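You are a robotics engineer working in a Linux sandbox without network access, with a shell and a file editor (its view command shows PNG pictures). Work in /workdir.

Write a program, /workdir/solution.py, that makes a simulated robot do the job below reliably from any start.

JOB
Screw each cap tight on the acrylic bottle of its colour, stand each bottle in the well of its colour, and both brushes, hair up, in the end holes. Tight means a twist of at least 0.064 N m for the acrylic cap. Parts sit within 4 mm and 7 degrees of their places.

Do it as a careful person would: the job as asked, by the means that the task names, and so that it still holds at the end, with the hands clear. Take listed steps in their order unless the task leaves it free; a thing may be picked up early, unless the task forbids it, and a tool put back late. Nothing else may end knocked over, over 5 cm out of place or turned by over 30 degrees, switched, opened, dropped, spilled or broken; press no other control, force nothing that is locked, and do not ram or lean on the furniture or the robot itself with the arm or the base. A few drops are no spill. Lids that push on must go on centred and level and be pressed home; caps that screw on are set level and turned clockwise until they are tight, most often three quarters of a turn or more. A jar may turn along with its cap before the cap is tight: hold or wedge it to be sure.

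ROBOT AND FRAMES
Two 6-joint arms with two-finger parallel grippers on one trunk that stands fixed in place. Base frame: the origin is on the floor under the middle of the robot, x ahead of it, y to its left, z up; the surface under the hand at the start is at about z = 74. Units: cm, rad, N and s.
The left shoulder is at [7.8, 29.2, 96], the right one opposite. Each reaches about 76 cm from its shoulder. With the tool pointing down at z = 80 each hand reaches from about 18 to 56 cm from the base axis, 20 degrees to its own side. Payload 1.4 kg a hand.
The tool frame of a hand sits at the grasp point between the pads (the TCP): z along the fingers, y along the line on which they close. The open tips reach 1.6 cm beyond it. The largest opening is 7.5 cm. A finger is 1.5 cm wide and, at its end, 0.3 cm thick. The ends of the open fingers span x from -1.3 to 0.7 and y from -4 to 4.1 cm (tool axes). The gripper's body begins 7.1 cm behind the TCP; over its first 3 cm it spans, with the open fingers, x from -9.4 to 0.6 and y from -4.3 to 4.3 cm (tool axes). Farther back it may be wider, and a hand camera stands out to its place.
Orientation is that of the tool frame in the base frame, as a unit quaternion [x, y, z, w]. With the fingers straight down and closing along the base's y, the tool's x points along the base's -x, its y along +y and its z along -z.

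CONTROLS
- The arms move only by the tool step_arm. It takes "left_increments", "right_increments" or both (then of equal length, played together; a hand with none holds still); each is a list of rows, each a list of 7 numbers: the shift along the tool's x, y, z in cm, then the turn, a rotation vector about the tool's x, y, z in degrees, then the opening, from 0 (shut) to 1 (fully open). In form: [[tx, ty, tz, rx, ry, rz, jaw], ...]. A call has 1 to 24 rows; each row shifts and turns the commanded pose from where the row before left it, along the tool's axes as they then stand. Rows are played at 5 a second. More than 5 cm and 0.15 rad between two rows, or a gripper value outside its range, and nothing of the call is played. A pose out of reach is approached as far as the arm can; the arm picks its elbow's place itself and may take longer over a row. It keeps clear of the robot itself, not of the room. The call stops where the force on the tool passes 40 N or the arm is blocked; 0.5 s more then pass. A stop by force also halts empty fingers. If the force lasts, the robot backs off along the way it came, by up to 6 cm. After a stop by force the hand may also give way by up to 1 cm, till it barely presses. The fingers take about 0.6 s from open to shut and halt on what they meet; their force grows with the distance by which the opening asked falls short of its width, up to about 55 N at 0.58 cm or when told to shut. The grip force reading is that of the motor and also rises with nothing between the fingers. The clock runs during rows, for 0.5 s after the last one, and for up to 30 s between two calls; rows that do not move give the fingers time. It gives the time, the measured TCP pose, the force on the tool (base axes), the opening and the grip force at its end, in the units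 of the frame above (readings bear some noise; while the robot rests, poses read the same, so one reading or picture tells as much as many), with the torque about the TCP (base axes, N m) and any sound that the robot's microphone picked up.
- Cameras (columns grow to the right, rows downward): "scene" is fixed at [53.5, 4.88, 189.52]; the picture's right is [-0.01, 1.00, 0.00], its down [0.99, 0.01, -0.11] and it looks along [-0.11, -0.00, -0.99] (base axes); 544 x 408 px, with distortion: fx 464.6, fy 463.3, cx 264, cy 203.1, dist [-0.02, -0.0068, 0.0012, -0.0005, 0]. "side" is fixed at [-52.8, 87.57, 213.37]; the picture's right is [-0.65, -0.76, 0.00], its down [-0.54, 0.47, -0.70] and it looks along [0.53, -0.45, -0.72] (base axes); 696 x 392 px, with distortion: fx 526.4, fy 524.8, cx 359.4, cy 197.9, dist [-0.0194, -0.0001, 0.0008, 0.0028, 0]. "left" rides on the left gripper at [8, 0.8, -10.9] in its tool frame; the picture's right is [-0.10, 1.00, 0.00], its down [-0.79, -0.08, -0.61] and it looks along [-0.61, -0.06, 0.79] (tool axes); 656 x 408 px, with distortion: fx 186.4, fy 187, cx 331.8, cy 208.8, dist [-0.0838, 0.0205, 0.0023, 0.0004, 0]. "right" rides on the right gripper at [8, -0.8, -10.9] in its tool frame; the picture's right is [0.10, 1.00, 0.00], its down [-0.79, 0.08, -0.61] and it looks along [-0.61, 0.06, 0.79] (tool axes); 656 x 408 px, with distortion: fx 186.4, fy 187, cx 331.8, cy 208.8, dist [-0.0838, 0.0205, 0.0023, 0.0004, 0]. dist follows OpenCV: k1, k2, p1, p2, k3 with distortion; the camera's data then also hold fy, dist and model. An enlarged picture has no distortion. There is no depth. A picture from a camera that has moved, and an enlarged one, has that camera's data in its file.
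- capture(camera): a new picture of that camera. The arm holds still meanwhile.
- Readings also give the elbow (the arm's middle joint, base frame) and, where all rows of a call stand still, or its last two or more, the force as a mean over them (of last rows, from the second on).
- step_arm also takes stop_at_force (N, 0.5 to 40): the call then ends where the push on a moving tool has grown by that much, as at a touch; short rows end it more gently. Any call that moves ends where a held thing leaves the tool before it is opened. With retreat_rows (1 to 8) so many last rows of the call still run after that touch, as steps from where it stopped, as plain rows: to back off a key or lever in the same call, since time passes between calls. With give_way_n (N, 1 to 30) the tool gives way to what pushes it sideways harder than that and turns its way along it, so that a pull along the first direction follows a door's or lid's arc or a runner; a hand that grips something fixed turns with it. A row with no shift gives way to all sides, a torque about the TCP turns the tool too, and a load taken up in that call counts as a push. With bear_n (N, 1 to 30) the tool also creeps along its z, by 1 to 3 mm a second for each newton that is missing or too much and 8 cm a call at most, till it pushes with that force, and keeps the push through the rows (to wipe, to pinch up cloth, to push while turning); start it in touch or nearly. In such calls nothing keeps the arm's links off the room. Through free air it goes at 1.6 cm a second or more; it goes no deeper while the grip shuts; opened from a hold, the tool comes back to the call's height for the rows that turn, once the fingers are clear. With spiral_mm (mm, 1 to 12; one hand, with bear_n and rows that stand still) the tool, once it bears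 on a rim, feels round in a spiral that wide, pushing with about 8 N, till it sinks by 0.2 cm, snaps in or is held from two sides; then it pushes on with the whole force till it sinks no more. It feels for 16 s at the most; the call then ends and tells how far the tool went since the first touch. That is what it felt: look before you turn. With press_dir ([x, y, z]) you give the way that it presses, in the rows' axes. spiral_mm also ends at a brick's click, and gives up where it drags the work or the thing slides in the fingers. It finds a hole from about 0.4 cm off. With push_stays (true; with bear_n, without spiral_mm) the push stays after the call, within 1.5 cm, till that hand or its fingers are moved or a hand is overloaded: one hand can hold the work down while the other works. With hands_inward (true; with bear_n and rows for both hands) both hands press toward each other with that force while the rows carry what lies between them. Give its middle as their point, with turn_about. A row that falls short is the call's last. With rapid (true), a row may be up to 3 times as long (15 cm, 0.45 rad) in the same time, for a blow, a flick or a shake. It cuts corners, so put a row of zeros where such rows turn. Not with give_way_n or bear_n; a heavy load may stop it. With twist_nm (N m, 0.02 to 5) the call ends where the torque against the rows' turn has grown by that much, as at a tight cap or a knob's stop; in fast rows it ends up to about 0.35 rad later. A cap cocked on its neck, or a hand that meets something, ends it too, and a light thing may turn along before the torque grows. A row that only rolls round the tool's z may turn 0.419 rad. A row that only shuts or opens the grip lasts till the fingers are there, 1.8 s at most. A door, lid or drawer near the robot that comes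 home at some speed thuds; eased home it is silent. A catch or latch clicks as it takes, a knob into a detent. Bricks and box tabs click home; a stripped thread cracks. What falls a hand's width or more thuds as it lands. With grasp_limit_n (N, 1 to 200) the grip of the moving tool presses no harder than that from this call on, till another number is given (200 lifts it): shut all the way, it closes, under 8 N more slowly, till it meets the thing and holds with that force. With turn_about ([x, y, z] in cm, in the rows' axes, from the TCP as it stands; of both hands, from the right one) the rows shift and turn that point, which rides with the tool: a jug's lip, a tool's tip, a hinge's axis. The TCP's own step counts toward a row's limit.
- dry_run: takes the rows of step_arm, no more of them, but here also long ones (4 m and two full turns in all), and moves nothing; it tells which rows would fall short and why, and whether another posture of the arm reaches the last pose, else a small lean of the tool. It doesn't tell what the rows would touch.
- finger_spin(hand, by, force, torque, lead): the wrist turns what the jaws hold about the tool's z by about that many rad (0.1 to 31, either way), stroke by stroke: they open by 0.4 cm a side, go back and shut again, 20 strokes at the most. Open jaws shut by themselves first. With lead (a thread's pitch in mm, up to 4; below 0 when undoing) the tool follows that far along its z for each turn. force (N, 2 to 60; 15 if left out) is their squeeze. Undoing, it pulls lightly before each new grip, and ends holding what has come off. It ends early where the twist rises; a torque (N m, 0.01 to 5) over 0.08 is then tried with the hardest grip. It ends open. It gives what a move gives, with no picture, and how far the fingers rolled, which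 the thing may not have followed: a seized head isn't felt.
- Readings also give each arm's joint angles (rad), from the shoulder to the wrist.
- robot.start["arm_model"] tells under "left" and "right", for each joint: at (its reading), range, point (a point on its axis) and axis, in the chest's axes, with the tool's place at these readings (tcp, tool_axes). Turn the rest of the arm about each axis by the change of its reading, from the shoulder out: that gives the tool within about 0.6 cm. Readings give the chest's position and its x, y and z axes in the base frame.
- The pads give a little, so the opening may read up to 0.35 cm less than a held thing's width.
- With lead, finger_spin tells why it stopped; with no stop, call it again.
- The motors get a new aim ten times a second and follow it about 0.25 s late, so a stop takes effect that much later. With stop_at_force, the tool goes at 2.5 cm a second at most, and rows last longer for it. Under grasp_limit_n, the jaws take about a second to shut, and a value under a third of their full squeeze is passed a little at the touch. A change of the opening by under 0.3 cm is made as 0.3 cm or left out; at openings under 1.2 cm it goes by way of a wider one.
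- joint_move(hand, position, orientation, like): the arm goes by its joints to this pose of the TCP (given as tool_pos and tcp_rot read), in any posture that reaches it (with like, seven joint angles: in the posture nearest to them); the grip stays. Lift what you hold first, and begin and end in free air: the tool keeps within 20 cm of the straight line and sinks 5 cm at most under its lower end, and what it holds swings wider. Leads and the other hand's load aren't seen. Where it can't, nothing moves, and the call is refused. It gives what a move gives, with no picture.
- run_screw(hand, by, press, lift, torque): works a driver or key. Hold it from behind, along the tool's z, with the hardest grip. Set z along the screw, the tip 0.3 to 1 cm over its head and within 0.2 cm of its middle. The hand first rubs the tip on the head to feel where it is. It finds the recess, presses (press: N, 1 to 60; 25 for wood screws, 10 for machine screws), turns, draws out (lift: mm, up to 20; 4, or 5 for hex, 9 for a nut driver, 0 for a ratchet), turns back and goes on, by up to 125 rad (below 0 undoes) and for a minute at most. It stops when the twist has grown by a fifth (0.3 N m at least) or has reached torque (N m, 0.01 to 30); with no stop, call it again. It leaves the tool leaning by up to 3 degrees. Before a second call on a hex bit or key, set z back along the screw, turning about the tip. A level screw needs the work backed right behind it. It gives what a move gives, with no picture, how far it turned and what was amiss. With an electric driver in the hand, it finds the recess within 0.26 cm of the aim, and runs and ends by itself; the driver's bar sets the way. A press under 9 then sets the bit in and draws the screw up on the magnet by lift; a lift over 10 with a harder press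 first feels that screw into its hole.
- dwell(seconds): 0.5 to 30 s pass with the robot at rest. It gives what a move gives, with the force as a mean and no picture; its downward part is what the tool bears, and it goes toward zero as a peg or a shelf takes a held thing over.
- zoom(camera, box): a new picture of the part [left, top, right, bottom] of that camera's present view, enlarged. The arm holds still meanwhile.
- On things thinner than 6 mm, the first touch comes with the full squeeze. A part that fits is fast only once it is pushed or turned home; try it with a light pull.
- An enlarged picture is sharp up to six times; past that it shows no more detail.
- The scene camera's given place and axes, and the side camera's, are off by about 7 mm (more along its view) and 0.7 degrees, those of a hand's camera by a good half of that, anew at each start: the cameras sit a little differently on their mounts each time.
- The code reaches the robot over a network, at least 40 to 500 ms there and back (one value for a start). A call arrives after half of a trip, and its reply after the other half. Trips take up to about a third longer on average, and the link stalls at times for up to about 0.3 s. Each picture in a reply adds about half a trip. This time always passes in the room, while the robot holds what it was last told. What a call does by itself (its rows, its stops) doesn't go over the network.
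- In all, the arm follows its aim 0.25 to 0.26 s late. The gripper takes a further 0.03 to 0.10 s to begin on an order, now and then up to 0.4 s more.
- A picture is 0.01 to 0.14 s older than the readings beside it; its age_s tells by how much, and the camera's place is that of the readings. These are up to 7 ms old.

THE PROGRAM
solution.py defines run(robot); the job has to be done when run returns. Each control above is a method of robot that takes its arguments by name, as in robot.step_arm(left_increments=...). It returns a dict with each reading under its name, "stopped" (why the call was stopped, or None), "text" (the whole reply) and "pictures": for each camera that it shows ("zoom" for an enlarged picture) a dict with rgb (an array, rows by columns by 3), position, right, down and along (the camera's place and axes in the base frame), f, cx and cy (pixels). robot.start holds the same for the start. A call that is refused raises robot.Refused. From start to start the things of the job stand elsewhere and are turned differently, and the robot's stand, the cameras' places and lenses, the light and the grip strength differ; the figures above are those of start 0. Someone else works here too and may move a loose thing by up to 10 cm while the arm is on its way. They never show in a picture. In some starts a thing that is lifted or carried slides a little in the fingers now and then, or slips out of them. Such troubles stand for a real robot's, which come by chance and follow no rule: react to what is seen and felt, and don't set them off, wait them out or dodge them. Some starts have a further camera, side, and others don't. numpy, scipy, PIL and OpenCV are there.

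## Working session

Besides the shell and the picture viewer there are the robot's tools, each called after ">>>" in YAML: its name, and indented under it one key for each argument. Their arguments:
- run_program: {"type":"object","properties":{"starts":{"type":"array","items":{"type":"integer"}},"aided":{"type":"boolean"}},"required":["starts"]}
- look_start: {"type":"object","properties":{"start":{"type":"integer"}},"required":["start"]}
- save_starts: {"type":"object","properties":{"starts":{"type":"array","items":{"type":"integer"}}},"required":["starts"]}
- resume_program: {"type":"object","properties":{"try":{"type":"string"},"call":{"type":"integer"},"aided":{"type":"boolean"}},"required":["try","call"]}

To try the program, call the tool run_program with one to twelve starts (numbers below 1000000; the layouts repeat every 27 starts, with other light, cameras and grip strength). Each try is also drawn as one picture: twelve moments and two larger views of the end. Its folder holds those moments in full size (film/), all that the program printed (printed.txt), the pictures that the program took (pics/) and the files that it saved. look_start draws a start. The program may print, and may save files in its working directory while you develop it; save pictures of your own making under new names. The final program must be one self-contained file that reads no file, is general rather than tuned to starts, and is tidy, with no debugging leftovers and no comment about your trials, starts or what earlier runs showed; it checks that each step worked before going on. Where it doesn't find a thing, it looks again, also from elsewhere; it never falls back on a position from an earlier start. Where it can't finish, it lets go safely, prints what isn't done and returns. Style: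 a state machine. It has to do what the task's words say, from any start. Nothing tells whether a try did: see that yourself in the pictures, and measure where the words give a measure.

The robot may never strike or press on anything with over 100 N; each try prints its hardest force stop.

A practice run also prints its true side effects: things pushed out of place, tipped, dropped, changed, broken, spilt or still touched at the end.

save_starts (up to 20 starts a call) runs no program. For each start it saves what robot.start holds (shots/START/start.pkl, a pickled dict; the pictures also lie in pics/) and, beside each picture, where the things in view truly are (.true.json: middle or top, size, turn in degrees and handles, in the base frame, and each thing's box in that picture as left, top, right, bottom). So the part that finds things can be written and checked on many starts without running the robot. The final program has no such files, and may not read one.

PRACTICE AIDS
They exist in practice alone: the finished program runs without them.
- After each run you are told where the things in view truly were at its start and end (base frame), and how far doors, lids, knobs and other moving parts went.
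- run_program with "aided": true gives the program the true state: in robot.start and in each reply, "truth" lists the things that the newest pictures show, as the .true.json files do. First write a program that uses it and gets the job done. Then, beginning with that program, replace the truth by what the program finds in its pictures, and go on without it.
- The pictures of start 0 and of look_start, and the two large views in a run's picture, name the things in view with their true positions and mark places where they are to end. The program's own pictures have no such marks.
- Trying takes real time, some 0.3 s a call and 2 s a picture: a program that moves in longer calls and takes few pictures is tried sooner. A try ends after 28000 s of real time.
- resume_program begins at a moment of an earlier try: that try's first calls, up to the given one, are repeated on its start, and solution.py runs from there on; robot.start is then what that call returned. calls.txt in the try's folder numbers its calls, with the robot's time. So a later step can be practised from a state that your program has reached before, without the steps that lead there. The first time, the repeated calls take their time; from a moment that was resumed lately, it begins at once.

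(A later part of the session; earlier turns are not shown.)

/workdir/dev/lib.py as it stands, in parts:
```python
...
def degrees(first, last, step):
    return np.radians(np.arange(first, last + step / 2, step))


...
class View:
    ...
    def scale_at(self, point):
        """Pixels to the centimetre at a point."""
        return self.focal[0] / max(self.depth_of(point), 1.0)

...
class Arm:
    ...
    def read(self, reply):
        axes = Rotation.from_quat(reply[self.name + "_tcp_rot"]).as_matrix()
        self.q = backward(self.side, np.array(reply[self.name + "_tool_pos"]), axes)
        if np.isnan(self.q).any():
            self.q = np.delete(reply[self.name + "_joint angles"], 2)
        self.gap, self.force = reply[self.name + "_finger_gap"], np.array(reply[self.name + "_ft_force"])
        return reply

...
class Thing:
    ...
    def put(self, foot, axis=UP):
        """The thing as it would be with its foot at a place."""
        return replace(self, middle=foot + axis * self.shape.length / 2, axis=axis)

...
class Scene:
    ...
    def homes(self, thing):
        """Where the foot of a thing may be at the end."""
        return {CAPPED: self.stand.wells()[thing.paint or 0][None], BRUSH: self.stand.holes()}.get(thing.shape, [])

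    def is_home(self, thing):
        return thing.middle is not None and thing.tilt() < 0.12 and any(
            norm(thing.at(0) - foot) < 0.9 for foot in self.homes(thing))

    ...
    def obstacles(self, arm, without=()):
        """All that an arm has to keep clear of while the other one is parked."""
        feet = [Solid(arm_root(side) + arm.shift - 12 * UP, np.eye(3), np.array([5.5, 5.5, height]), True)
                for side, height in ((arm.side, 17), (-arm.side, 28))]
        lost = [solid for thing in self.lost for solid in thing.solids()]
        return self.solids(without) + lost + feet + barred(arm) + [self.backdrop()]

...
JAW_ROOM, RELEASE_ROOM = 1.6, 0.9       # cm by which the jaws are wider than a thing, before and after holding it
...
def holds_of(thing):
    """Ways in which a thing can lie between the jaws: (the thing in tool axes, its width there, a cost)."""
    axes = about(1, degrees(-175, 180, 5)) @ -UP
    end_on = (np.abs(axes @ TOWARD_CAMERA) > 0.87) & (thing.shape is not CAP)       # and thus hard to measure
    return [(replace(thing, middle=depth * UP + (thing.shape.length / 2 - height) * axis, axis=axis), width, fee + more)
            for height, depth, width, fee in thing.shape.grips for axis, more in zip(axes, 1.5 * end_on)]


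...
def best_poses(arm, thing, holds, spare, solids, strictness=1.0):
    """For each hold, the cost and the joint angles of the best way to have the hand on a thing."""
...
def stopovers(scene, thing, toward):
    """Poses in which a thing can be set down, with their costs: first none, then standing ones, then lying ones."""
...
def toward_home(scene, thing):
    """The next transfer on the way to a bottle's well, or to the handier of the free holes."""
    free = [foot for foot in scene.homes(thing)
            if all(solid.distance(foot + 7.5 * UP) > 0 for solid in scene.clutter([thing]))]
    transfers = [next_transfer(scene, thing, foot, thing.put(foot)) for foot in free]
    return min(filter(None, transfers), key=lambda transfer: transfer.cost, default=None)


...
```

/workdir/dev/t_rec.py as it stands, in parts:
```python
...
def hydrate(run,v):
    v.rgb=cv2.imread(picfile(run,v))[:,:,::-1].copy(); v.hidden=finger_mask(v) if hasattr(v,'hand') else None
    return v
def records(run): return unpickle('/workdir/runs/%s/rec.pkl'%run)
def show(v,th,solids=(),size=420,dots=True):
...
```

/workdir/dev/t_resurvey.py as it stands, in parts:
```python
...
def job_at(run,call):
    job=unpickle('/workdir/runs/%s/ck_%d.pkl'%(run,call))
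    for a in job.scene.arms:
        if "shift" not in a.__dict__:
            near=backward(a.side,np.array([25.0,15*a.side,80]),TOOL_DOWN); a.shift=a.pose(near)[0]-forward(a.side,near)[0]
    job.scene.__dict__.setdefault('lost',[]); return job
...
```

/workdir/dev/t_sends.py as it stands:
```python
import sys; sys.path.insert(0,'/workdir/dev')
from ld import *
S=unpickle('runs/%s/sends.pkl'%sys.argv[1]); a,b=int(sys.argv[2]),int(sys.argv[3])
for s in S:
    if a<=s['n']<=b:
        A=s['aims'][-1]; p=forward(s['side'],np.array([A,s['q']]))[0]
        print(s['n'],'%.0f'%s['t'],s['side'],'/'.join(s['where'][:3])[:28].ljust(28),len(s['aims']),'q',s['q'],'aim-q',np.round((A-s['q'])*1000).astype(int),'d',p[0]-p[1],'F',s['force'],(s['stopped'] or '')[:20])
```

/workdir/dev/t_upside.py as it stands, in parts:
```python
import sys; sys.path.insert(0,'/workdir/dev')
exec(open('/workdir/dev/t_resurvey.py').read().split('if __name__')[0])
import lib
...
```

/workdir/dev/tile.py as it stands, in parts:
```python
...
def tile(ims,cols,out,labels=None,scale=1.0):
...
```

```bash
cd /workdir; cat dev/lg.sh; W=200 dev/lg.sh 034_start303 1030 1180 | cut -c1-200 | head -90
```

```text
#!/bin/bash
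# lg.sh run [from-call [to-call]] : compact log
awk -v a=${2:-0} -v b=${3:-99999} '/^[A-Z]+ call/{on=($3>=a && $3<b)} on' /workdir/runs/$1/log.txt | grep -v "^      the \|^      a brush\|^   cal " | cut -c1-${W:-170}
PLACE call 1032 t 1734 cpu 115 
      fit #1034 bottle L9.85 sp 0.10 share 0.86 n 69/76+55/68 paint 0.74 d [ 0.09 -0.11 -0.02] err [-0.07 -0.3  -0.01] tilt 0.9/1
      fit #1034 bottle L9.85 sp 0.40 share 0.88 n 71/77+57/69 paint 0.73 d [ 0.13 -0.13 -0.09] err [-0.04 -0.31 -0.08] tilt 0.8/1
      fit #1034 bottle L9.85 sp 0.50 share 0.88 n 70/77+57/68 paint 0.73 d [ 0.12 -0.13 -0.07] err [-0.04 -0.31 -0.06] tilt 0.9/1
    load [-0.13 -0.08  4.88] [ 0.02 -0.01 -1.  ] slid 0.21
      fit #1037 bottle L9.85 sp 0.10 share 0.89 n 68/78+49/53 paint 0.87 d [ 0.03 -0.03 -0.01] err [-0.02 -0.27 -0.02] tilt 0.9/1
      fit #1037 bottle L9.85 sp 0.40 share 0.89 n 68/78+48/53 paint 0.86 d [ 0.04 -0.04 -0.03] err [-0.01 -0.28 -0.03] tilt 0.9/1
      fit #1037 bottle L9.85 sp 0.50 share 0.88 n 67/78+48/53 paint 0.86 d [ 0.04 -0.04 -0.03] err [-0.01 -0.28 -0.04] tilt 0.9/1
    load [-0.17 -0.11  4.9 ] [ 0.01 -0.01 -1.  ] slid 0.07
      stand #1037 (array([ 0.02, -0.27,  0.03]), np.float64(-0.06))
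      settle 0.09/0.07 n1042
      down push 0: off [ 0.08 -0.   -0.13] F [-4.1  2.1  0.5]
      down push 0: off [ 0.05 -0.02 -0.27] F [ 1.8 -0.3  0.5]
      down push 0: off [ 0.06  0.03 -0.2 ] F [-5.2  1.5  0.5]
      down push 0: off [0.1  0.02 0.04] F [ 2.4 -0.8  5.1]
      fit #1049 bottle L9.85 sp 0.25 share 0.92 n 73/79 paint 0.90 d [0.07 0.08 0.05] err [ 0.07 -0.02  0.05] tilt 0.5/0
    placed the bottle of well 5 [38.23 19.71 75.25] home ([37.9, 18.8, 79.6], -48.0, 0) None
CHOOSE call 1049 t 1755 cpu 117 
PICK call 1049 t 1755 cpu 117 a brush left cost 5.86 lean 25 held -65 from [25.79  9.2  76.21] -> [37.84 -6.49 75.2 ] 
      fit #1054 brush L19.50 sp 0.15 share 0.98 n 47/48 paint 0.96 d [-0.1   0.05  0.05] err [-0.13  0.01 -0.04] tilt 90.7/90
      settle 0.07/0.09 n1056
  !!! Trouble('the fingers have missed a brush') 
RECOVER call 1057 t 1768 cpu 118 
SURVEY call 1060 t 1772 cpu 118 
      stand #1063 (array([-0.05, -0.05, -0.05]), np.float64(0.01))
CHOOSE call 1096 t 1816 cpu 123 
PICK call 1096 t 1816 cpu 124 a brush left cost 6.15 lean 25 held -65 from [25.79  9.21 76.21] -> [37.84 -6.49 75.2 ] 
      fit #1101 brush L19.50 sp 0.15 share 1.00 n 48/48 paint 0.96 d [-0.06  0.02  0.03] err [-0.08 -0.03 -0.06] tilt 91.0/90
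      settle 0.07/0.09 n1102
      closed gap 0.97 off [0.25 0.17 0.06]
PLACE call 1103 t 1831 cpu 124 
      fit #1106 brush L19.50 sp 0.10 share 0.99 n 33/34+33/33 paint 0.68 d [-0.16 -0.04 -0.22] err [-0.04 -0.08  0.07] tilt 0.4/0
      fit #1106 brush L19.50 sp 0.40 share 0.99 n 34/34+32/33 paint 0.71 d [-0.23 -0.02 -0.24] err [-0.11 -0.07  0.05] tilt 0.3/0
      fit #1106 brush L19.50 sp 0.50 share 1.00 n 34/34+33/33 paint 0.69 d [-0.22 -0.02 -0.24] err [-0.11 -0.06  0.04] tilt 0.4/0
    load [ 0.29 -0.11  0.87] [-0.9   0.01 -0.44] slid 0.34
      fit #1109 brush L19.50 sp 0.10 share 0.96 n 38/38+29/32 paint 0.78 d [-0.04 -0.03  0.05] err [-0.09 -0.07  0.  ] tilt 0.4/0
      fit #1109 brush L19.50 sp 0.40 share 0.96 n 38/39+30/32 paint 0.78 d [-0.05 -0.04  0.05] err [-0.1  -0.07  0.01] tilt 0.4/0
      fit #1109 brush L19.50 sp 0.50 share 0.94 n 37/38+29/32 paint 0.78 d [-0.06 -0.04  0.06] err [-0.11 -0.07  0.01] tilt 0.5/0
    load [ 0.25 -0.16  0.83] [-0.9   0.   -0.44] slid 0.12
      stand #1109 (array([ 0.  , -0.04,  0.11]), np.float64(-0.5))
      settle 0.09/0.07 n1115
      down push 0: off [-0.12  0.08 -0.05] F [-1.  -0.1  3. ]
      down push 0: off [-0.01  0.13 -0.09] F [-0.3 -0.9  3.9]
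      down push 0: off [-0.13  0.03  0.09] F [-0.4 -0.1  3.5]
      down push 0: off [ 0.03  0.1  -0.03] F [-1.2 -0.6  2.6]
      down push 0: off [-0.11 -0.    0.13] F [ 0.  -0.6  3.1]
      down push 0: off [0.05 0.12 0.11] F [-0.1 -0.7  4. ]
      down push 0: off [-0.06  0.02  0.09] F [0.5 0.1 3.4]
      down push 0: off [0.05 0.07 0.13] F [-2.9  3.8  3. ]
      fit #1126 brush L19.50 sp 0.25 share 1.00 n 28/28 paint 0.92 d [-0.28 -0.11  0.14] err [-0.28 -0.21  0.19] tilt 0.1/0
    placed a brush [37.57 -6.59 75.34] home ([37.9, -7.3, 84.9], -15.0, 0) None
CHOOSE call 1126 t 1862 cpu 125 
VERIFY call 1126 t 1862 cpu 129 
SURVEY call 1137 t 1892 cpu 131 
      stand #1139 (array([-0.06, -0.05, -0.06]), np.float64(-0.01))
CHOOSE call 1172 t 1937 cpu 135 
VERIFY call 1172 t 1937 cpu 139 
```

```bash
cd /workdir; W=200 dev/lg.sh 034_start313 785 860 | cut -c1-220 | head -50; echo; W=200 dev/lg.sh 034_start315 600 680 | cut -c1-220 | head -60; echo;  W=200 dev/lg.sh 034_start321 40 130 | cut -c1-200 | head -40
```

```text
CHOOSE call 790 t 1369 cpu 85 
PICK call 790 t 1369 cpu 85 the cap of well 5 left cost 2.08 lean 1 held 0 from [54.83 27.58 75.65] -> [41.21  7.81 82.89] ONTO
      fit #795 cap L2.12 sp 0.25 share 0.94 n 63/67 paint 0.86 d [ 0.07 -0.13  0.  ] err [ 0.04 -0.22  0.06] tilt 0.1/0
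      settle 0.06/0.09 n798
      closed gap 2.62 off [-0.08 -0.01 -0.08]
PLACE call 799 t 1384 cpu 86 
      fit #801 cap L2.12 sp 0.10 share 0.80 n 29/39+28/32 paint 0.86 d [-0.04  0.02 -0.03] err [ 0.22  0.   -0.13] tilt 0.2/0
      fit #801 cap L2.12 sp 0.40 share 0.88 n 35/40+28/32 paint 0.86 d [-0.11  0.04 -0.01] err [ 0.15  0.02 -0.12] tilt 0.3/0
      fit #801 cap L2.12 sp 0.50 share 0.88 n 35/40+28/32 paint 0.86 d [-0.09  0.02 -0.04] err [ 0.17  0.   -0.15] tilt 1.4/0
    load [ 0.11 -0.02  1.12] [-0. -0. -1.] slid 0.12
      fit #804 cap L2.12 sp 0.10 share 0.77 n 37/42+17/28 paint 0.86 d [ 0.09 -0.03  0.13] err [ 0.21 -0.02  0.03] tilt 0.1/0
      fit #804 cap L2.12 sp 0.40 share 0.84 n 40/42+19/28 paint 0.86 d [ 0.08 -0.02  0.15] err [ 0.2  -0.02  0.06] tilt 0.2/0
      fit #804 cap L2.12 sp 0.50 share 0.72 n 39/41+9/26 paint 0.86 d [-0.06  0.07  0.39] err [0.06 0.08 0.29] tilt 5.6/0
    load [ 0.03 -0.01  0.97] [ 0. -0. -1.] slid 0.17
      fit #804 bottle L8.82 sp 0.25 share 0.66 n 56/85 paint 0.85 d [ 0.58 -0.09  0.06] err [0.12 0.08 0.06] tilt 0.7/0
      fit #804 bottle L8.82 sp 0.80 share 0.64 n 54/84 paint 0.86 d [ 0.74 -0.23 -0.01] err [ 0.28 -0.06 -0.01] tilt 1.3/0
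      fit #804 bottle L8.82 sp 0.25 share 0.64 n 49/84+62/89 paint 0.80 d [ 0.49 -0.04 -0.09] err [ 0.04  0.13 -0.09] tilt 0.5/0
  !!! Trouble('the bottle of well 5 is not to be seen where it should be') 
RECOVER call 806 t 1390 cpu 87 
      fit #809 cap L2.12 sp 0.10 share 0.96 n 41/43+32/33 paint 0.74 d [-0.1  -0.24 -0.21] err [0.08 0.08 0.05] tilt 1.0/2
      fit #809 cap L2.12 sp 0.40 share 0.97 n 42/43+30/31 paint 0.83 d [-0.09 -0.21 -0.27] err [ 0.09  0.11 -0.02] tilt 1.0/2
      fit #809 cap L2.12 sp 0.50 share 0.96 n 41/43+33/34 paint 0.85 d [-0.08 -0.19 -0.34] err [ 0.1   0.13 -0.09] tilt 1.0/2
    load [0.29 0.02 1.18] [-0. -0. -1.] slid 0.34
      fit #812 cap L2.12 sp 0.10 share 0.85 n 36/44+27/30 paint 0.92 d [ 0.08 -0.02  0.21] err [-0.06 -0.03  0.02] tilt 0.2/0
      fit #812 cap L2.12 sp 0.40 share 0.86 n 37/44+27/30 paint 0.92 d [ 0.08 -0.04  0.24] err [-0.06 -0.05  0.05] tilt 0.3/0
      fit #812 cap L2.12 sp 0.50 share 0.83 n 39/42+21/30 paint 0.83 d [ 0.02 -0.18  0.45] err [-0.12 -0.19  0.26] tilt 5.4/0
    load [ 0.29 -0.07  0.98] [ 0. -0. -1.] slid 0.23
      settle 0.12/0.20 n814
      down push 0: off [ 0.01 -0.13  0.11] F [-11.1   0.6   2.5]
      fit #818 cap L2.12 sp 0.25 share 0.94 n 63/67 paint 0.86 d [ 0.05 -0.06  0.05] err [-0.05  0.04  0.11] tilt 0.2/0
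    placed the cap of well 5 [55.41 23.71 74.65]  ([55.0, 24.9, 75.6], 24.0, 0) None
SURVEY call 818 t 1409 cpu 88 
      stand #821 (array([-0.07, -0.01,  0.01]), np.float64(-0.01))
CHOOSE call 854 t 1458 cpu 95 
PICK call 854 t 1458 cpu 95 the cap of well 5 left cost 2.37 lean 6 held -5 from [55.42 23.54 75.57] -> [41.71  7.73 82.92] ONTO
      fit #860 cap L2.12 sp 0.25 share 0.85 n 57/67 paint 0.86 d [0.06 0.11 0.02] err [ 0.02 -0.01  0.08] tilt 0.3/0
      settle 0.05/0.09 n861
      closed gap 2.66 off [ 0.    0.06 -0.03]

CHOOSE call 618 t 1002 cpu 58 
TIGHTEN call 618 t 1002 cpu 58 the bottle of well 4
      fit #623 bottle L10.45 sp 0.25 share 0.92 n 92/100 paint 0.90 d [-0.12 -0.01  0.  ] err [0.09 0.03 0.  ] tilt 0.4/0
      fit #623 bottle L10.25 sp 0.25 share 0.88 n 90/102 paint 0.90 d [-0.11 -0.01  0.12] err [0.09 0.03 0.12] tilt 0.0/0
      fit #623 bottle L10.05 sp 0.25 share 0.78 n 80/102 paint 0.90 d [-0.11  0.    0.21] err [0.09 0.03 0.21] tilt 0.5/0
      fit #623 bottle L9.85 sp 0.25 share 0.70 n 71/102 paint 0.90 d [-0.08  0.08  0.12] err [0.12 0.1  0.12] tilt 1.2/0
      settle 0.09/0.09 n625
      closed gap 2.63 off [-0.07 -0.01 -0.1 ]
    stroke 149 of 150 stopped False ([41.0, 23.1, 84.0], -15.0, 0) ([41.0, 23.1, 79.0], 1.0, 0)
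      fit #633 bottle L10.45 sp 0.25 share 0.89 n 88/99 paint 0.90 d [-0.12 -0.04 -0.09] err [ 0.19  0.13 -0.09] tilt 0.9/0
      fit #633 bottle L10.25 sp 0.25 share 0.89 n 90/101 paint 0.90 d [-0.1  -0.05  0.04] err [0.2  0.11 0.04] tilt 0.5/0
      fit #633 bottle L10.05 sp 0.25 share 0.83 n 84/101 paint 0.90 d [-0.11 -0.02  0.15] err [0.19 0.14 0.15] tilt 0.1/0
      fit #633 bottle L9.85 sp 0.25 share 0.75 n 77/102 paint 0.90 d [-0.09  0.04  0.16] err [0.21 0.19 0.16] tilt 0.5/0
      settle 0.04/0.09 n635
      closed gap 2.63 off [-0.08 -0.05 -0.04]
    stroke 149 of 150 stopped False ([40.8, 23.0, 83.8], -163.0, 0) ([40.8, 23.0, 79.0], 0.0, 0)
      fit #643 bottle L10.45 sp 0.25 share 0.87 n 87/100 paint 0.87 d [-0.12 -0.02 -0.17] err [ 0.11  0.03 -0.17] tilt 0.3/0
      fit #643 bottle L10.25 sp 0.25 share 0.85 n 87/102 paint 0.90 d [-0.12 -0.02 -0.04] err [ 0.11  0.02 -0.04] tilt 0.2/0
      fit #643 bottle L10.05 sp 0.25 share 0.84 n 86/102 paint 0.90 d [-0.13 -0.    0.09] err [0.1  0.03 0.09] tilt 0.6/0
      fit #643 bottle L9.85 sp 0.25 share 0.71 n 72/102 paint 0.90 d [-0.03  0.09  0.13] err [0.21 0.13 0.13] tilt 0.5/0
      settle 0.08/0.09 n646
      closed gap 2.63 off [-0.04  0.06 -0.03]
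    stroke 150 of 150 stopped False ([40.8, 23.1, 83.7], 46.0, 0) ([40.8, 23.1, 79.0], -1.0, 0)
      fit #654 bottle L10.45 sp 0.25 share 0.86 n 86/100 paint 0.83 d [-0.06  0.27 -0.28] err [ 0.16 -0.02 -0.28] tilt 0.7/0
      fit #654 bottle L10.25 sp 0.25 share 0.85 n 87/102 paint 0.89 d [-0.03  0.32 -0.14] err [ 0.19  0.04 -0.14] tilt 1.0/0
      fit #654 bottle L10.05 sp 0.25 share 0.91 n 93/102 paint 0.90 d [-0.02  0.33 -0.  ] err [ 0.2   0.05 -0.  ] tilt 0.7/0
      fit #654 bottle L9.85 sp 0.25 share 0.87 n 89/102 paint 0.90 d [-0.    0.32  0.13] err [0.22 0.03 0.13] tilt 0.3/0
      settle 0.03/0.09 n657
      closed gap 2.63 off [-0.    0.02 -0.  ]
    stroke 149 of 150 stopped False ([40.7, 23.4, 83.6], -103.0, 0) ([40.7, 23.4, 79.0], -2.0, 0)
      fit #665 bottle L10.45 sp 0.25 share 0.81 n 80/99 paint 0.80 d [-0.12 -0.08 -0.28] err [ 0.1   0.03 -0.28] tilt 1.0/0
      fit #665 bottle L10.25 sp 0.25 share 0.84 n 85/101 paint 0.86 d [-0.08 -0.03 -0.21] err [ 0.15  0.08 -0.21] tilt 1.0/0
      fit #665 bottle L10.05 sp 0.25 share 0.91 n 92/101 paint 0.90 d [-0.01 -0.   -0.1 ] err [ 0.22  0.1  -0.1 ] tilt 1.1/0
      fit #665 bottle L9.85 sp 0.25 share 0.82 n 83/101 paint 0.90 d [-0.03 -0.01  0.05] err [0.19 0.09 0.05] tilt 0.6/0
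      settle 0.07/0.09 n668
      closed gap 2.63 off [-0.08  0.02 -0.02]
    stroke 139 of 140 stopped False ([40.7, 23.4, 83.5], 107.0, 0) ([40.7, 23.4, 79.0], -3.0, 0)
      fit #676 bottle L10.45 sp 0.25 share 0.71 n 70/99 paint 0.78 d [-0.41 -0.03 -0.32] err [ 0.09  0.04 -0.32] tilt 1.3/0
      fit #676 bottle L10.25 sp 0.25 share 0.80 n 81/101 paint 0.81 d [-0.39 -0.   -0.25] err [ 0.1   0.06 -0.25] tilt 0.8/0
      fit #676 bottle L10.05 sp 0.25 share 0.93 n 95/102 paint 0.90 d [-0.31  0.07 -0.18] err [ 0.19  0.13 -0.18] tilt 1.2/0
      fit #676 bottle L9.85 sp 0.25 share 0.88 n 89/101 paint 0.90 d [-0.31  0.08 -0.06] err [ 0.19  0.13 -0.06] tilt 0.8/0
      settle 0.04/0.09 n678
      closed gap 2.63 off [-0.06 -0.02 -0.02]
   [call 681 step_arm stopped: stopped in row 3 (left hand): the torque grew by the amount asked; the commanded pose is now the measured one]
   [call 681 {'stopped in row 3 (left hand)': 'the torque grew by the amount asked; the commanded pose is now the measured one'}]
    stroke 4 of 30 stopped True ([40.5, 23.5, 83.4], -33.0, 0) ([40.5, 23.5, 79.0], -17.0, 0)
      fit #685 bottle L10.45 sp 0.25 share 0.66 n 66/100 paint 0.77 d [-0.14 -0.22 -0.29] err [ 0.1   0.06 -0.29] tilt 1.1/0
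      fit #685 bottle L10.25 sp 0.25 share 0.76 n 78/102 paint 0.81 d [-0.11 -0.18 -0.25] err [ 0.13  0.09 -0.25] tilt 0.7/0
      fit #685 bottle L10.05 sp 0.25 share 0.94 n 96/102 paint 0.90 d [-0.04 -0.1  -0.15] err [ 0.2   0.18 -0.15] tilt 1.2/0
      fit #685 bottle L9.85 sp 0.25 share 0.89 n 91/102 paint 0.90 d [-0.03 -0.09 -0.04] err [ 0.21  0.18 -0.04] tilt 0.8/0
      settle 0.05/0.09 n687
      closed gap 2.63 off [-0.01  0.   -0.06]
   [call 690 step_arm stopped: stopped in row 3 (left hand): the torque grew by the amount asked; the commanded pose is now the measured one]
   [call 690 {'stopped in row 3 (left hand)': 'the torque grew by the amount asked; the commanded pose is now the measured one'}]
    stroke 2 of 30 stopped True ([40.5, 23.4, 83.4], -35.0, 0) ([40.5, 23.4, 79.0], -20.0, 0)
      fit #695 bottle L10.45 sp 0.25 share 0.58 n 43/100+75/102 paint 0.73 d [-0.47 -0.59 -0.11] err [-0.22 -0.37 -0.11] tilt 0.5/0
      fit #695 bottle L10.25 sp 0.25 share 0.58 n 49/101+69/102 paint 0.80 d [-0.44 -0.45 -0.07] err [-0.18 -0.22 -0.07] tilt 1.1/0
      fit #695 bottle L10.05 sp 0.25 share 0.61 n 45/101+77/100 paint 0.78 d [-0.34 -0.35 -0.06] err [-0.09 -0.12 -0.06] tilt 1.0/0
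      fit #695 bottle L9.85 sp 0.25 share 0.61 n 42/102+80/98 paint 0.68 d [-0.3  -0.27 -0.02] err [-0.05 -0.05 -0.02] tilt 0.7/0
      fit #695 bottle L10.45 sp 0.80 share 0.57 n 42/99+72/102 paint 0.74 d [-0.48 -0.54 -0.11] err [-0.23 -0.32 -0.11] tilt 1.0/0

SURVEY call 46 t 115 cpu 4 
      stand #48 (array([ 0.01,  0.  , -0.01]), np.float64(0.0))
SURVEY call 121 t 336 cpu 119 
      stand #123 (array([ 0.  ,  0.  , -0.01]), np.float64(0.01))
```

```bash
cd /workdir; sed -n '/^VERIFY call 1126/,$p' runs/034_start303/log.txt | cut -c1-170 | head -50; sed -n 1056,1060p runs/034_start303/calls.txt | cut -c1-250; python3 dev/t_sends.py 034_start303 1053 1060 | cut -c1-200;  sed -n '/^SURVEY call 46/,/^PICK/p' runs/034_start321/log.txt | cut -c1-170
```

```text
VERIFY call 1126 t 1862 cpu 129 
SURVEY call 1137 t 1892 cpu 131 
      stand #1139 (array([-0.06, -0.05, -0.06]), np.float64(-0.01))
   cal left 24 0.97 [ 0.54 -0.07  0.3  -0.21 -1.5   4.31] [ 0.44  1.81 -0.03] [ 0.28 -0.18 -0.01 -0.15 -0.01] [-0.72 -0.34  0.61]
   cal right 24 0.89 [-1.18  1.02 -0.19 -0.28 -1.94 -0.99] [-0.6   1.11 -0.4 ] [-0.32 -1.27  0.21 -0.07 -0.03] [-0.56  0.23  0.1 ]
      the bottle of well 1 9.850000000000001 (array([37.9 , -2.04, 80.14]), 'err [-0.09 -0.06  0.02] tilt 0.5/0')
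      the bottle of well 2 9.850000000000001 (array([37.93,  3.34, 80.13]), 'err [-0.01 -0.08  0.01] tilt 1.2/0')
      the bottle of well 3 9.850000000000001 (array([38.01,  8.75, 80.18]), 'err [ 0.   -0.06  0.06] tilt 0.4/0')
      the bottle of well 4 9.850000000000001 (array([38.04, 14.13, 80.13]), 'err [-0.04 -0.09  0.01] tilt 0.2/0')
      the bottle of well 5 9.850000000000001 (array([38.1 , 19.75, 80.11]), 'err [-0.03  0.04 -0.01] tilt 0.6/0')
      a brush 19.5 (array([37.56, -6.6 , 85.09]), 'err [-0.28 -0.21  0.19] tilt 0.1/0')
      a brush 19.5 (array([20.91,  9.27, 76.25]), 'err [-0.11 -0.04 -0.05] tilt 89.7/90')
CHOOSE call 1172 t 1937 cpu 135 
VERIFY call 1172 t 1937 cpu 139 
SURVEY call 1182 t 1966 cpu 141 
      stand #1184 (array([-0.06, -0.05, -0.06]), np.float64(-0.02))
   cal left 24 0.96 [ 0.51 -0.09  0.66 -0.55 -1.51  4.31] [0.48 1.79 0.11] [ 0.3  -0.21 -0.01 -0.16 -0.01] [-0.71 -0.36  0.6 ]
   cal right 24 0.87 [-1.16  1.   -0.03 -0.38 -1.92 -1.  ] [-0.58  1.14 -0.37] [-0.29 -1.27  0.17 -0.08 -0.03] [-0.57  0.23  0.09]
      the bottle of well 1 9.850000000000001 (array([37.92, -2.06, 80.1 ]), 'err [-0.07 -0.07 -0.02] tilt 0.4/0')
      the bottle of well 2 9.850000000000001 (array([37.96,  3.34, 80.11]), 'err [ 0.02 -0.08 -0.01] tilt 1.4/0')
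      the bottle of well 3 9.850000000000001 (array([38.03,  8.76, 80.16]), 'err [ 0.02 -0.05  0.04] tilt 0.3/0')
      the bottle of well 4 9.850000000000001 (array([38.04, 14.13, 80.14]), 'err [-0.04 -0.08  0.02] tilt 0.0/0')
      the bottle of well 5 9.850000000000001 (array([38.11, 19.73, 80.14]), 'err [-0.03  0.02  0.01] tilt 0.5/0')
      a brush 19.5 (array([37.76, -6.43, 85.08]), 'err [-0.08 -0.04  0.19] tilt 0.1/0')
      a brush 19.5 (array([20.96,  9.26, 76.24]), 'err [-0.06 -0.04 -0.06] tilt 89.9/90')
CHOOSE call 1218 t 2017 cpu 146 
PICK call 1218 t 2017 cpu 150 a brush left cost 20.75 lean 21 held -75 from [20.96  9.26 76.24] -> [38.18 24.11 75.2 ] 
      fit #1223 brush L19.50 sp 0.15 share 0.98 n 49/50 paint 0.96 d [0.   0.14 0.09] err [-0.06  0.1   0.03] tilt 90.9/90
      settle 0.09/0.09 n1227
      closed gap 0.97 off [-0.08  0.04  0.06]
PLACE call 1228 t 2039 cpu 151 
      fit #1231 brush L19.50 sp 0.10 share 0.99 n 33/34+38/38 paint 0.94 d [-0.19  0.01 -0.16] err [-0.18  0.   -0.17] tilt 1.0/1
      fit #1231 brush L19.50 sp 0.40 share 0.99 n 35/36+38/38 paint 0.96 d [-0.25  0.02 -0.15] err [-0.24  0.01 -0.16] tilt 0.9/1
      fit #1231 brush L19.50 sp 0.50 share 1.00 n 36/36+38/38 paint 0.96 d [-0.26  0.02 -0.15] err [-0.25  0.01 -0.16] tilt 0.9/1
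    load [ 0.39 -0.13  1.3 ] [-0.96 -0.   -0.28] slid 0.41
      fit #1234 brush L19.50 sp 0.10 share 1.00 n 38/38+32/32 paint 0.87 d [-0.06 -0.02  0.01] err [-0.26  0.01 -0.07] tilt 0.8/1
      fit #1234 brush L19.50 sp 0.40 share 1.00 n 38/38+32/32 paint 0.87 d [-0.07 -0.02  0.02] err [-0.28  0.01 -0.07] tilt 0.8/1
      fit #1234 brush L19.50 sp 0.50 share 0.99 n 38/38+31/32 paint 0.87 d [-0.07 -0.03  0.02] err [-0.28  0.01 -0.07] tilt 0.8/1
    load [ 0.38 -0.19  1.27] [-0.96 -0.01 -0.28] slid 0.12
      stand #1234 (array([-0.21,  0.01, -0.09]), np.float64(0.01))
      settle 0.03/0.07 n1239
      down push 0: off [-0.07 -0.01 -0.11] F [ 1.7 -0.1  2.1]
      down push 0: off [-0.14  0.03  0.02] F [0.1 0.6 3.8]
      down push 0: off [-0.14 -0.04 -0.05] F [0.5 0.8 3.4]
      down push 0: off [-0.1   0.05 -0.08] F [0.1 1.4 4.3]
      down push 0: off [-0.12 -0.05  0.  ] F [0.5 1.2 3.8]
      down push 0: off [-0.08  0.03 -0.15] F [0.2 0.  4.5]
      down push 0: off [-0.11  0.01 -0.15] F [-0.5  0.1  3.6]
      down push 0: off [-0.05 -0.04  0.18] F [-0.7  0.8  6.5]
      fit #1250 brush L19.50 sp 0.25 share 1.00 n 28/28 paint 0.92 d [-0.29 -0.08  0.07] err [-0.29 -0.18  0.12] tilt 0.1/0
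1056 1766.7 s step_arm
1057 1767.9 s step_arm
1058 1768.8 s joint_move
1059 1769.8 s step_arm
1060 1771.6 s step_arm
1053 1764 1 follow/travel/move           7 q [ 1.07  0.85  1.52  1.16  1.8  -0.54] aim-q [ 3  6 -2 -8 -5  7] d [-0.11 -0.18 -0.27] F [-0.4  0.8  3.5] 
1055 1766 1 follow/glide/close_on        6 q [ 1.05  0.89  1.59  1.06  1.81 -0.55] aim-q [ 0  5  2 -9  6 -7] d [ 0.12  0.01 -0.23] F [-0.6 -1.5  3. ] 
1056 1767 1 settle/close_on/pick         3 q [ 1.05  0.89  1.59  1.06  1.81 -0.56] aim-q [ 1  2  2 -9  6 -6] d [ 0.11 -0.04 -0.15] F [-2.1  5.1  3.3] 
1057 1768 1 grip/close_on/pick           2 q [ 1.05  0.89  1.59  1.06  1.82 -0.56] aim-q [ 2  0  6 -8 -3 -5] d [-0.1  -0.03 -0.15] F [-4.1  6.   2.2] 
1059 1770 1 grip/let_go/free_hands       2 q [ 1.05  0.89  1.59  1.06  1.82 -0.56] aim-q [-1  3 -3  2  0  1] d [ 0.01  0.01 -0.03] F [-1.1 -0.2  0.4] 
1060 1772 1 follow/glide/let_go          6 q [ 1.07  0.87  1.5   1.18  1.82 -0.54] aim-q [ 1 -8  3  6 -9  5] d [-0.24  0.01  0.24] F [ 2.7 -2.6 -4.5] 
SURVEY call 46 t 115 cpu 4 
      stand #48 (array([ 0.01,  0.  , -0.01]), np.float64(0.0))
   cal left 13 1.05 [-0.76  0.65 -0.22 -1.7  -0.91 -0.61] [ 0.67  0.85 -0.14] [ 0.13 -0.88 -0.07  0.    0.01] [-0.07 -0.09  0.05]
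   cal right 15 0.83 [ 0.56 -0.1   0.15  0.72  0.46 -1.93] [ 2.46  1.08 -0.37] [-0.07 -0.15  0.01 -0.17  0.01] [ 0.19 -0.38 -0.31]
      the bottle of well 1 8.82 (array([51.76, 15.17, 78.9 ]), '')
      the bottle of well 2 8.82 (array([27.58, 30.3 , 79.02]), '')
      the bottle of well 3 8.82 (array([ 41.56, -39.82,  79.  ]), '')
      the bottle of well 4 8.82 MISSING
      the bottle of well 5 8.82 (array([ 28.48, -36.01,  79.01]), '')
      a brush 19.5 (array([32.64, -0.7 , 76.21]), '')
      a brush 19.5 (array([27.85, -0.74, 76.31]), '')
      the cap of well 1 2.12 (array([ 27.49, -13.71,  75.67]), '')
      the cap of well 2 2.12 (array([ 31.84, -41.81,  75.61]), '')
      the cap of well 3 2.12 (array([21.98, 31.  , 75.48]), '')
      the cap of well 4 2.12 (array([56.14, -5.48, 75.66]), '')
      the cap of well 5 2.12 (array([47.81, 37.04, 75.67]), '')
SURVEY call 121 t 336 cpu 119 
      stand #123 (array([ 0.  ,  0.  , -0.01]), np.float64(0.01))
   cal left 21 0.98 [-0.78  0.63 -0.07 -1.82 -0.91 -0.65] [ 0.69  0.82 -0.1 ] [ 0.14 -0.87 -0.07 -0.    0.01] [-0.06 -0.1   0.03]
   cal right 24 0.85 [ 0.59 -0.08  0.22  0.59  0.49 -1.92] [ 2.46  1.06 -0.32] [-0.06 -0.09  0.04 -0.18  0.01] [ 0.18 -0.37 -0.33]
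      the bottle of well 1 8.82 (array([51.76, 15.18, 79.  ]), 'err [ 0.   -0.01 -0.01] tilt 0.3/0')
      the bottle of well 2 8.82 (array([27.55, 30.29, 78.99]), 'err [ 0.01 -0.02 -0.02] tilt 0.2/0')
      the bottle of well 3 8.82 (array([ 41.61, -39.85,  78.97]), 'err [ 0.05  0.04 -0.04] tilt 0.6/0')
      the bottle of well 4 8.82 (array([28.6, 35.8, 79. ]), 'err [ 0.09 -0.01 -0.01] tilt 0.3/0')
      the bottle of well 5 8.82 (array([ 28.51, -36.02,  79.01]), 'err [ 0.08 -0.04  0.  ] tilt 0.6/0')
      a brush 19.5 (array([32.64, -0.71, 76.23]), 'err [-0.03 -0.05 -0.07] tilt 90.2/90')
      a brush 19.5 (array([27.83, -0.75, 76.31]), 'err [-0.04 -0.06  0.01] tilt 89.9/90')
      the cap of well 1 2.12 (array([ 27.49, -13.7 ,  75.66]), 'err [ 0.02 -0.01  0.06] tilt 0.1/0')
      the cap of well 2 2.12 (array([ 31.89, -41.81,  75.48]), 'err [0.01 0.05 0.08] tilt 17.3/18')
      the cap of well 3 2.12 (array([21.96, 31.02, 75.43]), 'err [-0.08 -0.05  0.03] tilt 13.9/15')
      the cap of well 4 2.12 (array([56.15, -5.46, 75.66]), 'err [0.04 0.02 0.05] tilt 0.2/0')
      the cap of well 5 2.12 (array([47.78, 37.07, 75.68]), 'err [-0.01  0.01  0.08] tilt 0.1/0')
CHOOSE call 156 t 408 cpu 124 
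PICK call 156 t 408 cpu 126 the bottle of well 1 left cost 1.42 lean 10 held -10 from [51.76 15.18 79.  ] -> [44.7  23.14 74.6 ] 
```

```bash
cd /workdir; cat > dev/t_show.py <<'EOF'
import sys; sys.path.insert(0,'/workdir/dev')
from t_rec import *
ims=[];labs=[]
for a in sys.argv[1:]:
    run,c=a.split(':'); c=int(c); R=records(run)
    rs=[r for r in R if r['views'][0].call==c and np.min(r['slack'])<.01]
    for name in sorted({r['thing'].shape.name for r in rs}):
        r=max([r for r in rs if r['thing'].shape.name==name],key=lambda r:r['share']); v=hydrate(run,r['views'][0])
        ims.append(show(v,r['out'],r['solids'])); labs.append('%s %.2f %.0fpx/cm'%(a[-10:],r['share'],v.scale_at(r['out'].middle)))
tile(ims,3,'view/a.png',labs)
EOF
python3 dev/t_show.py 034_start313:804 034_start315:695 034_start315:685 034_start303:1054 034_start303:1126
```

```text
(no output)
```

View /workdir/view/a.png

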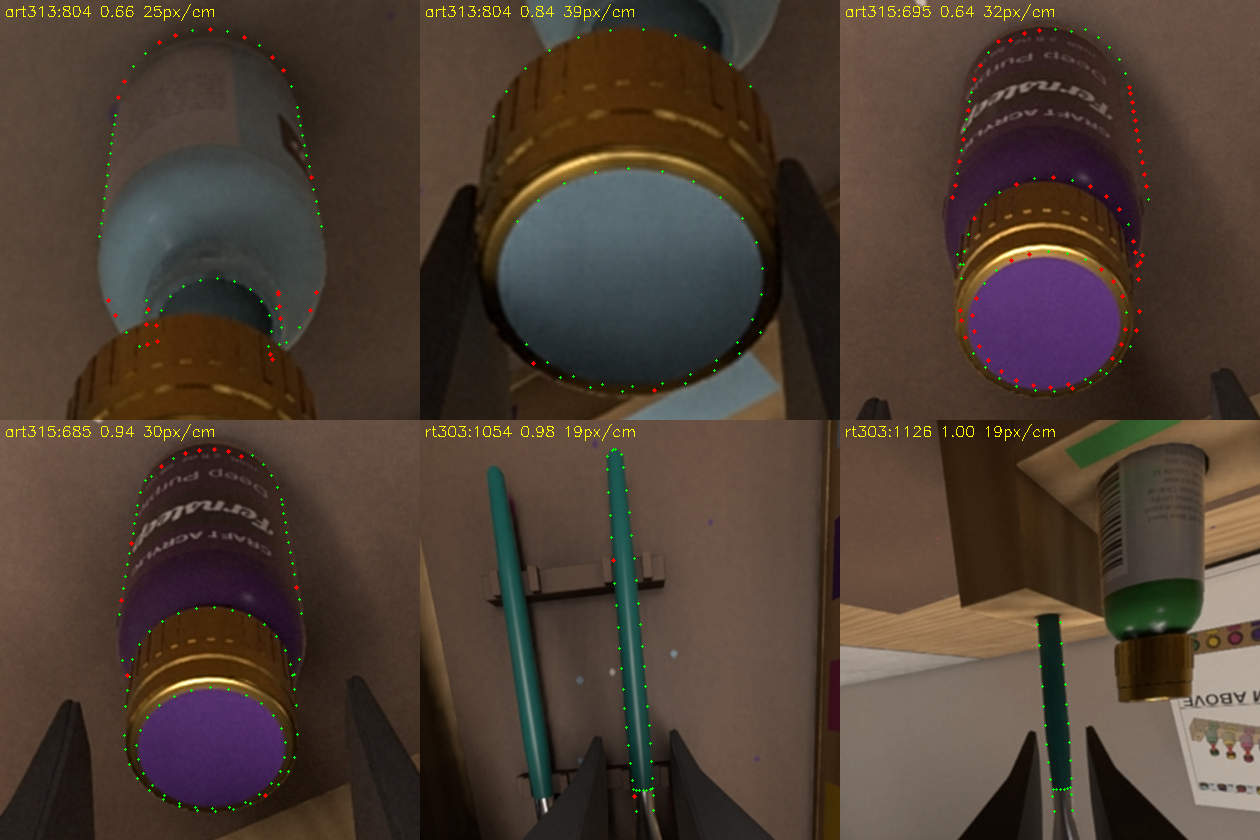

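```bash
cd /workdir; cat > dev/t_b303.py <<'EOF'
import sys; sys.path.insert(0,'/workdir/dev')
exec(open('/workdir/dev/t_resurvey.py').read().split('if __name__')[0])
import lib
for call in (1126,1172,1218):
    job=job_at('034_start303',call); sc=job.scene; b=[b for b in sc.brushes if not sc.is_home(b)][0]
    print(call,b.middle.round(2),b.axis.round(3),b.failures,[a.shift.round(2) for a in sc.arms],[(r.centre.round(1)) for r in sc.rests])
    holds=holds_of(b)
    for arm in sc.arms:
        ob=sc.obstacles(arm,[b])
        for name,pose,spare in [('pick',b,JAW_ROOM)]+[('hole%d'%i,b.put(f),RELEASE_ROOM) for i,f in enumerate(sc.homes(b))]:
            c,q=best_poses(arm,pose,holds,spare,ob)
            print('  ',arm.name,name,' '.join('%d/%d:%.1f'%(i//72,np.degrees(np.arctan2(holds[i][0].axis[0],-holds[i][0].axis[2])).round(),c[i]) for i in np.flatnonzero(np.isfinite(c)))[:600])
    print('  stop',[len(s) for s in stopovers(sc,b,sc.homes(b)[0])])
    t=toward_home(sc,b); print('  plan',t and (t.cost,t.goal.middle))
EOF
python3 dev/t_b303.py
```

```text
1126 [21.    9.25 76.2 ] [-0.01 -1.   -0.  ] 0 [array([ 0.04,  1.01, -0.05]), array([-0.26,  1.08, -0.32])] [array([25.9, 14.9, 74.6]), array([25.8,  6.1, 74.6]), array([21.1, 14.9, 74.6]), array([21. ,  6.1, 74.6])]
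   left pick 0/-80:0.6 0/-85:0.6 0/-90:0.6 0/-95:0.6 0/-100:0.7 0/-105:0.7 0/-110:0.8 0/-115:2.3 0/-120:2.4 0/-125:2.4 0/-130:2.5 0/-135:2.6 1/-100:0.9 1/-105:0.9 1/-110:0.9 1/-115:2.4 1/-120:2.5 1/-125:2.5 1/-130:2.6 1/-135:2.7 2/-80:0.7 2/-85:0.7 2/-90:0.7 2/-95:0.7 2/-100:0.8 2/-105:0.8 2/-110:0.9 2/-115:2.4 2/-120:2.5 2/-125:2.5 2/-130:2.6 2/-135:2.7 3/-80:1.2 3/-85:1.1 3/-90:1.0 3/-95:0.9 3/-100:0.8 3/-105:0.9 3/-110:1.0 3/-115:2.5 3/-120:2.6 3/-125:2.7 3/-130:2.7 3/-135:2.9 3/-140:3.0
   left hole0 
   left hole1 0/75:2.1 0/70:1.6 0/65:2.8 0/60:2.6 0/55:2.5 0/50:2.5 0/45:2.4 0/40:2.3 0/35:2.3 0/30:2.2 0/25:2.2 0/20:2.1 0/15:2.3 0/-60:1.1 0/-65:1.3 0/-70:1.6 0/-75:1.9 1/70:1.8 1/65:3.0 1/60:2.8 1/55:2.6 1/50:2.6 1/45:2.5 1/40:2.4 1/35:2.4 1/30:2.3 1/25:2.3 1/20:2.2 1/15:2.4 1/-55:1.1 1/-60:1.1 1/-65:1.4 1/-70:1.8 1/-75:2.1 1/-80:2.2 2/75:2.1 2/70:1.6 2/65:2.8 2/60:2.7 2/55:2.6 2/50:2.6 2/45:2.5 2/40:2.4 2/35:2.4 2/30:2.3 2/25:2.3 2/20:2.4 2/15:2.4 2/-60:1.2 2/-65:1.4 2/-70:1.8 2/-75:2.0 3/70:2.2 3/65:3.4 3/60:3.1 3/55:3.0 3/50:3.0 3/45:2.9 3/40:2.8 3/35:2.8 3/30:2.7 3/25:2.7 3/20:2.6 3/15:2.7 3/-55:1.5 
   right pick 0/95:0.9 0/90:0.6 0/85:0.6 0/80:0.6 0/75:0.7 0/70:0.7 0/65:2.3 0/60:2.4 0/55:2.4 0/50:2.5 0/45:2.5 1/100:1.4 1/95:0.9 1/90:0.7 1/85:0.7 1/80:0.7 1/75:0.8 1/70:0.8 1/65:2.4 1/60:2.5 1/55:2.5 1/50:2.6 1/45:2.7 2/95:1.4 2/90:0.8 2/85:0.7 2/80:0.7 2/75:0.8 2/70:0.8 2/65:2.4 2/60:2.4 2/55:2.5 2/50:2.6 2/45:2.6 3/95:1.1 3/90:0.7 3/85:0.8 3/80:0.8 3/75:0.9 3/70:0.9 3/65:2.5 3/60:2.6 3/55:2.6 3/50:2.7 3/45:2.8 3/40:3.0
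   right hole0 
   right hole1 0/-60:1.0 0/-65:1.1 0/-70:1.2 0/-75:1.3 0/-80:1.5 1/-55:1.1 1/-60:1.1 1/-65:1.1 1/-70:1.2 1/-75:1.3 1/-80:1.4 1/-85:1.7 2/-60:1.2 2/-65:1.3 2/-70:1.3 2/-75:1.4 3/-55:1.4 3/-60:1.5 3/-65:1.5 3/-70:1.7 3/-75:1.8 3/-80:2.0 3/-85:2.4
  stop [0, 26]
  plan None
1172 [20.91  9.27 76.25] [-0.01 -1.    0.01] 0 [array([ 0.07,  1.01, -0.04]), array([-0.2 ,  1.09, -0.35])] [array([25.9, 14.9, 74.6]), array([25.8,  6.1, 74.6]), array([21.1, 14.9, 74.6]), array([21. ,  6.1, 74.6])]
   left pick 0/-80:0.7 0/-85:0.6 0/-90:0.5 0/-95:0.6 0/-100:0.6 0/-105:0.7 0/-110:0.7 0/-115:2.3 0/-120:2.3 0/-125:2.4 0/-130:2.5 0/-135:2.5 1/-95:0.8 1/-100:0.9 1/-105:0.9 1/-110:0.9 1/-115:2.4 1/-120:2.4 1/-125:2.5 1/-130:2.6 1/-135:2.6 2/-80:0.8 2/-85:0.7 2/-90:0.7 2/-95:0.7 2/-100:0.7 2/-105:0.8 2/-110:0.8 2/-115:2.4 2/-120:2.5 2/-125:2.5 2/-130:2.6 2/-135:2.6 3/-80:1.1 3/-85:1.0 3/-90:0.9 3/-95:0.9 3/-100:0.8 3/-105:0.9 3/-110:0.9 3/-115:2.5 3/-120:2.6 3/-125:2.7 3/-130:2.8 3/-135:3.0 3/-140:3.1
   left hole0 
   left hole1 0/75:2.1 0/70:1.6 0/65:2.8 0/60:2.6 0/55:2.5 0/50:2.5 0/45:2.4 0/40:2.3 0/35:2.3 0/30:2.2 0/25:2.2 0/20:2.1 0/15:2.3 0/-60:1.1 0/-65:1.3 0/-70:1.6 0/-75:1.9 1/70:1.8 1/65:3.0 1/60:2.8 1/55:2.6 1/50:2.6 1/45:2.5 1/40:2.4 1/35:2.4 1/30:2.3 1/25:2.3 1/20:2.2 1/15:2.4 1/-55:1.1 1/-60:1.1 1/-65:1.4 1/-70:1.8 1/-75:2.1 1/-80:2.2 2/75:2.0 2/70:1.6 2/65:2.8 2/60:2.7 2/55:2.6 2/50:2.6 2/45:2.5 2/40:2.4 2/35:2.3 2/30:2.3 2/25:2.3 2/20:2.4 2/15:2.4 2/-60:1.2 2/-65:1.4 2/-70:1.8 2/-75:2.0 3/70:2.2 3/65:3.4 3/60:3.1 3/55:3.0 3/50:3.0 3/45:2.9 3/40:2.8 3/35:2.8 3/30:2.7 3/25:2.7 3/20:2.6 3/15:2.7 3/-55:1.5 
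   right pick 0/95:0.9 0/90:0.5 0/85:0.6 0/80:0.6 0/75:0.7 0/70:0.7 0/65:2.3 0/60:2.3 0/55:2.4 0/50:2.4 0/45:2.5 0/40:2.6 1/95:0.9 1/90:0.6 1/85:0.7 1/80:0.7 1/75:0.8 1/70:0.8 1/65:2.4 1/60:2.4 1/55:2.5 1/50:2.6 1/45:2.7 2/90:0.8 2/85:0.7 2/80:0.7 2/75:0.8 2/70:0.8 2/65:2.4 2/60:2.4 2/55:2.5 2/50:2.5 2/45:2.6 2/40:2.7 3/95:1.2 3/90:0.7 3/85:0.8 3/80:0.8 3/75:0.8 3/70:0.9 3/65:2.4 3/60:2.5 3/55:2.6 3/50:2.7 3/45:2.8 3/40:3.0
   right hole0 
   right hole1 0/-60:1.0 0/-65:1.1 0/-70:1.2 0/-75:1.3 0/-80:1.5 1/-55:1.1 1/-60:1.1 1/-65:1.1 1/-70:1.2 1/-75:1.3 1/-80:1.4 1/-85:1.7 2/-60:1.2 2/-65:1.3 2/-70:1.3 2/-75:1.4 3/-55:1.4 3/-60:1.5 3/-65:1.5 3/-70:1.7 3/-75:1.8 3/-80:2.0 3/-85:2.4
  stop [0, 26]
  plan None
1218 [20.96  9.26 76.24] [-0.01 -1.    0.  ] 0 [array([ 0.02,  1.06, -0.  ]), array([-0.24,  1.09, -0.35])] [array([25.9, 14.9, 74.6]), array([25.8,  6.1, 74.6]), array([21.1, 14.9, 74.6]), array([21. ,  6.1, 74.6])]
   left pick 0/-80:0.6 0/-85:0.6 0/-90:0.6 0/-95:0.6 0/-100:0.6 0/-105:0.7 0/-110:0.7 0/-115:2.3 0/-120:2.4 0/-125:2.4 0/-130:2.5 0/-135:2.5 1/-95:0.8 1/-100:0.9 1/-105:0.9 1/-110:0.9 1/-115:2.4 1/-120:2.5 1/-125:2.5 1/-130:2.6 1/-135:2.6 2/-80:0.7 2/-85:0.7 2/-90:0.7 2/-95:0.7 2/-100:0.7 2/-105:0.8 2/-110:0.8 2/-115:2.4 2/-120:2.5 2/-125:2.5 2/-130:2.6 2/-135:2.6 3/-75:1.3 3/-80:1.2 3/-85:1.0 3/-90:0.9 3/-95:0.9 3/-100:0.8 3/-105:0.9 3/-110:0.9 3/-115:2.5 3/-120:2.6 3/-125:2.6 3/-130:2.7 3/-135:2.9 3/-140:3.0
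   left hole0 
   left hole1 0/75:2.1 0/70:1.6 0/65:2.8 0/60:2.6 0/55:2.5 0/50:2.5 0/45:2.4 0/40:2.3 0/35:2.3 0/30:2.2 0/25:2.2 0/20:2.1 0/15:2.3 0/-60:1.1 0/-65:1.3 0/-70:1.6 0/-75:1.9 1/70:1.8 1/65:3.0 1/60:2.8 1/55:2.6 1/50:2.6 1/45:2.5 1/40:2.4 1/35:2.4 1/30:2.3 1/25:2.3 1/20:2.2 1/15:2.4 1/-55:1.1 1/-60:1.1 1/-65:1.4 1/-70:1.8 1/-75:2.1 1/-80:2.2 2/75:2.1 2/70:1.6 2/65:2.8 2/60:2.7 2/55:2.6 2/50:2.6 2/45:2.5 2/40:2.4 2/35:2.3 2/30:2.3 2/25:2.3 2/20:2.4 2/15:2.4 2/-60:1.2 2/-65:1.4 2/-70:1.8 2/-75:2.0 3/70:2.2 3/65:3.4 3/60:3.1 3/55:3.0 3/50:3.0 3/45:2.9 3/40:2.8 3/35:2.8 3/30:2.7 3/25:2.7 3/20:2.6 3/15:2.7 3/-55:1.5 
   right pick 0/95:0.9 0/90:0.5 0/85:0.6 0/80:0.6 0/75:0.7 0/70:0.7 0/65:2.3 0/60:2.3 0/55:2.4 0/50:2.4 0/45:2.5 1/100:1.4 1/95:0.9 1/90:0.6 1/85:0.7 1/80:0.7 1/75:0.8 1/70:0.8 1/65:2.4 1/60:2.4 1/55:2.5 1/50:2.6 1/45:2.7 2/95:1.4 2/90:0.8 2/85:0.7 2/80:0.7 2/75:0.8 2/70:0.8 2/65:2.4 2/60:2.4 2/55:2.5 2/50:2.5 2/45:2.6 3/95:1.1 3/90:0.7 3/85:0.8 3/80:0.8 3/75:0.8 3/70:0.9 3/65:2.5 3/60:2.5 3/55:2.6 3/50:2.7 3/45:2.8 3/40:2.9
   right hole0 
   right hole1 0/-60:1.0 0/-65:1.1 0/-70:1.2 0/-75:1.3 0/-80:1.5 1/-55:1.1 1/-60:1.1 1/-65:1.1 1/-70:1.2 1/-75:1.3 1/-80:1.4 1/-85:1.7 2/-60:1.2 2/-65:1.3 2/-70:1.3 2/-75:1.4 3/-55:1.4 3/-60:1.5 3/-65:1.5 3/-70:1.7 3/-75:1.8 3/-80:2.0 3/-85:2.4
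  stop [0, 26]
  plan (np.float64(20.74850789576358), array([38.18, 24.11, 84.95]))
```

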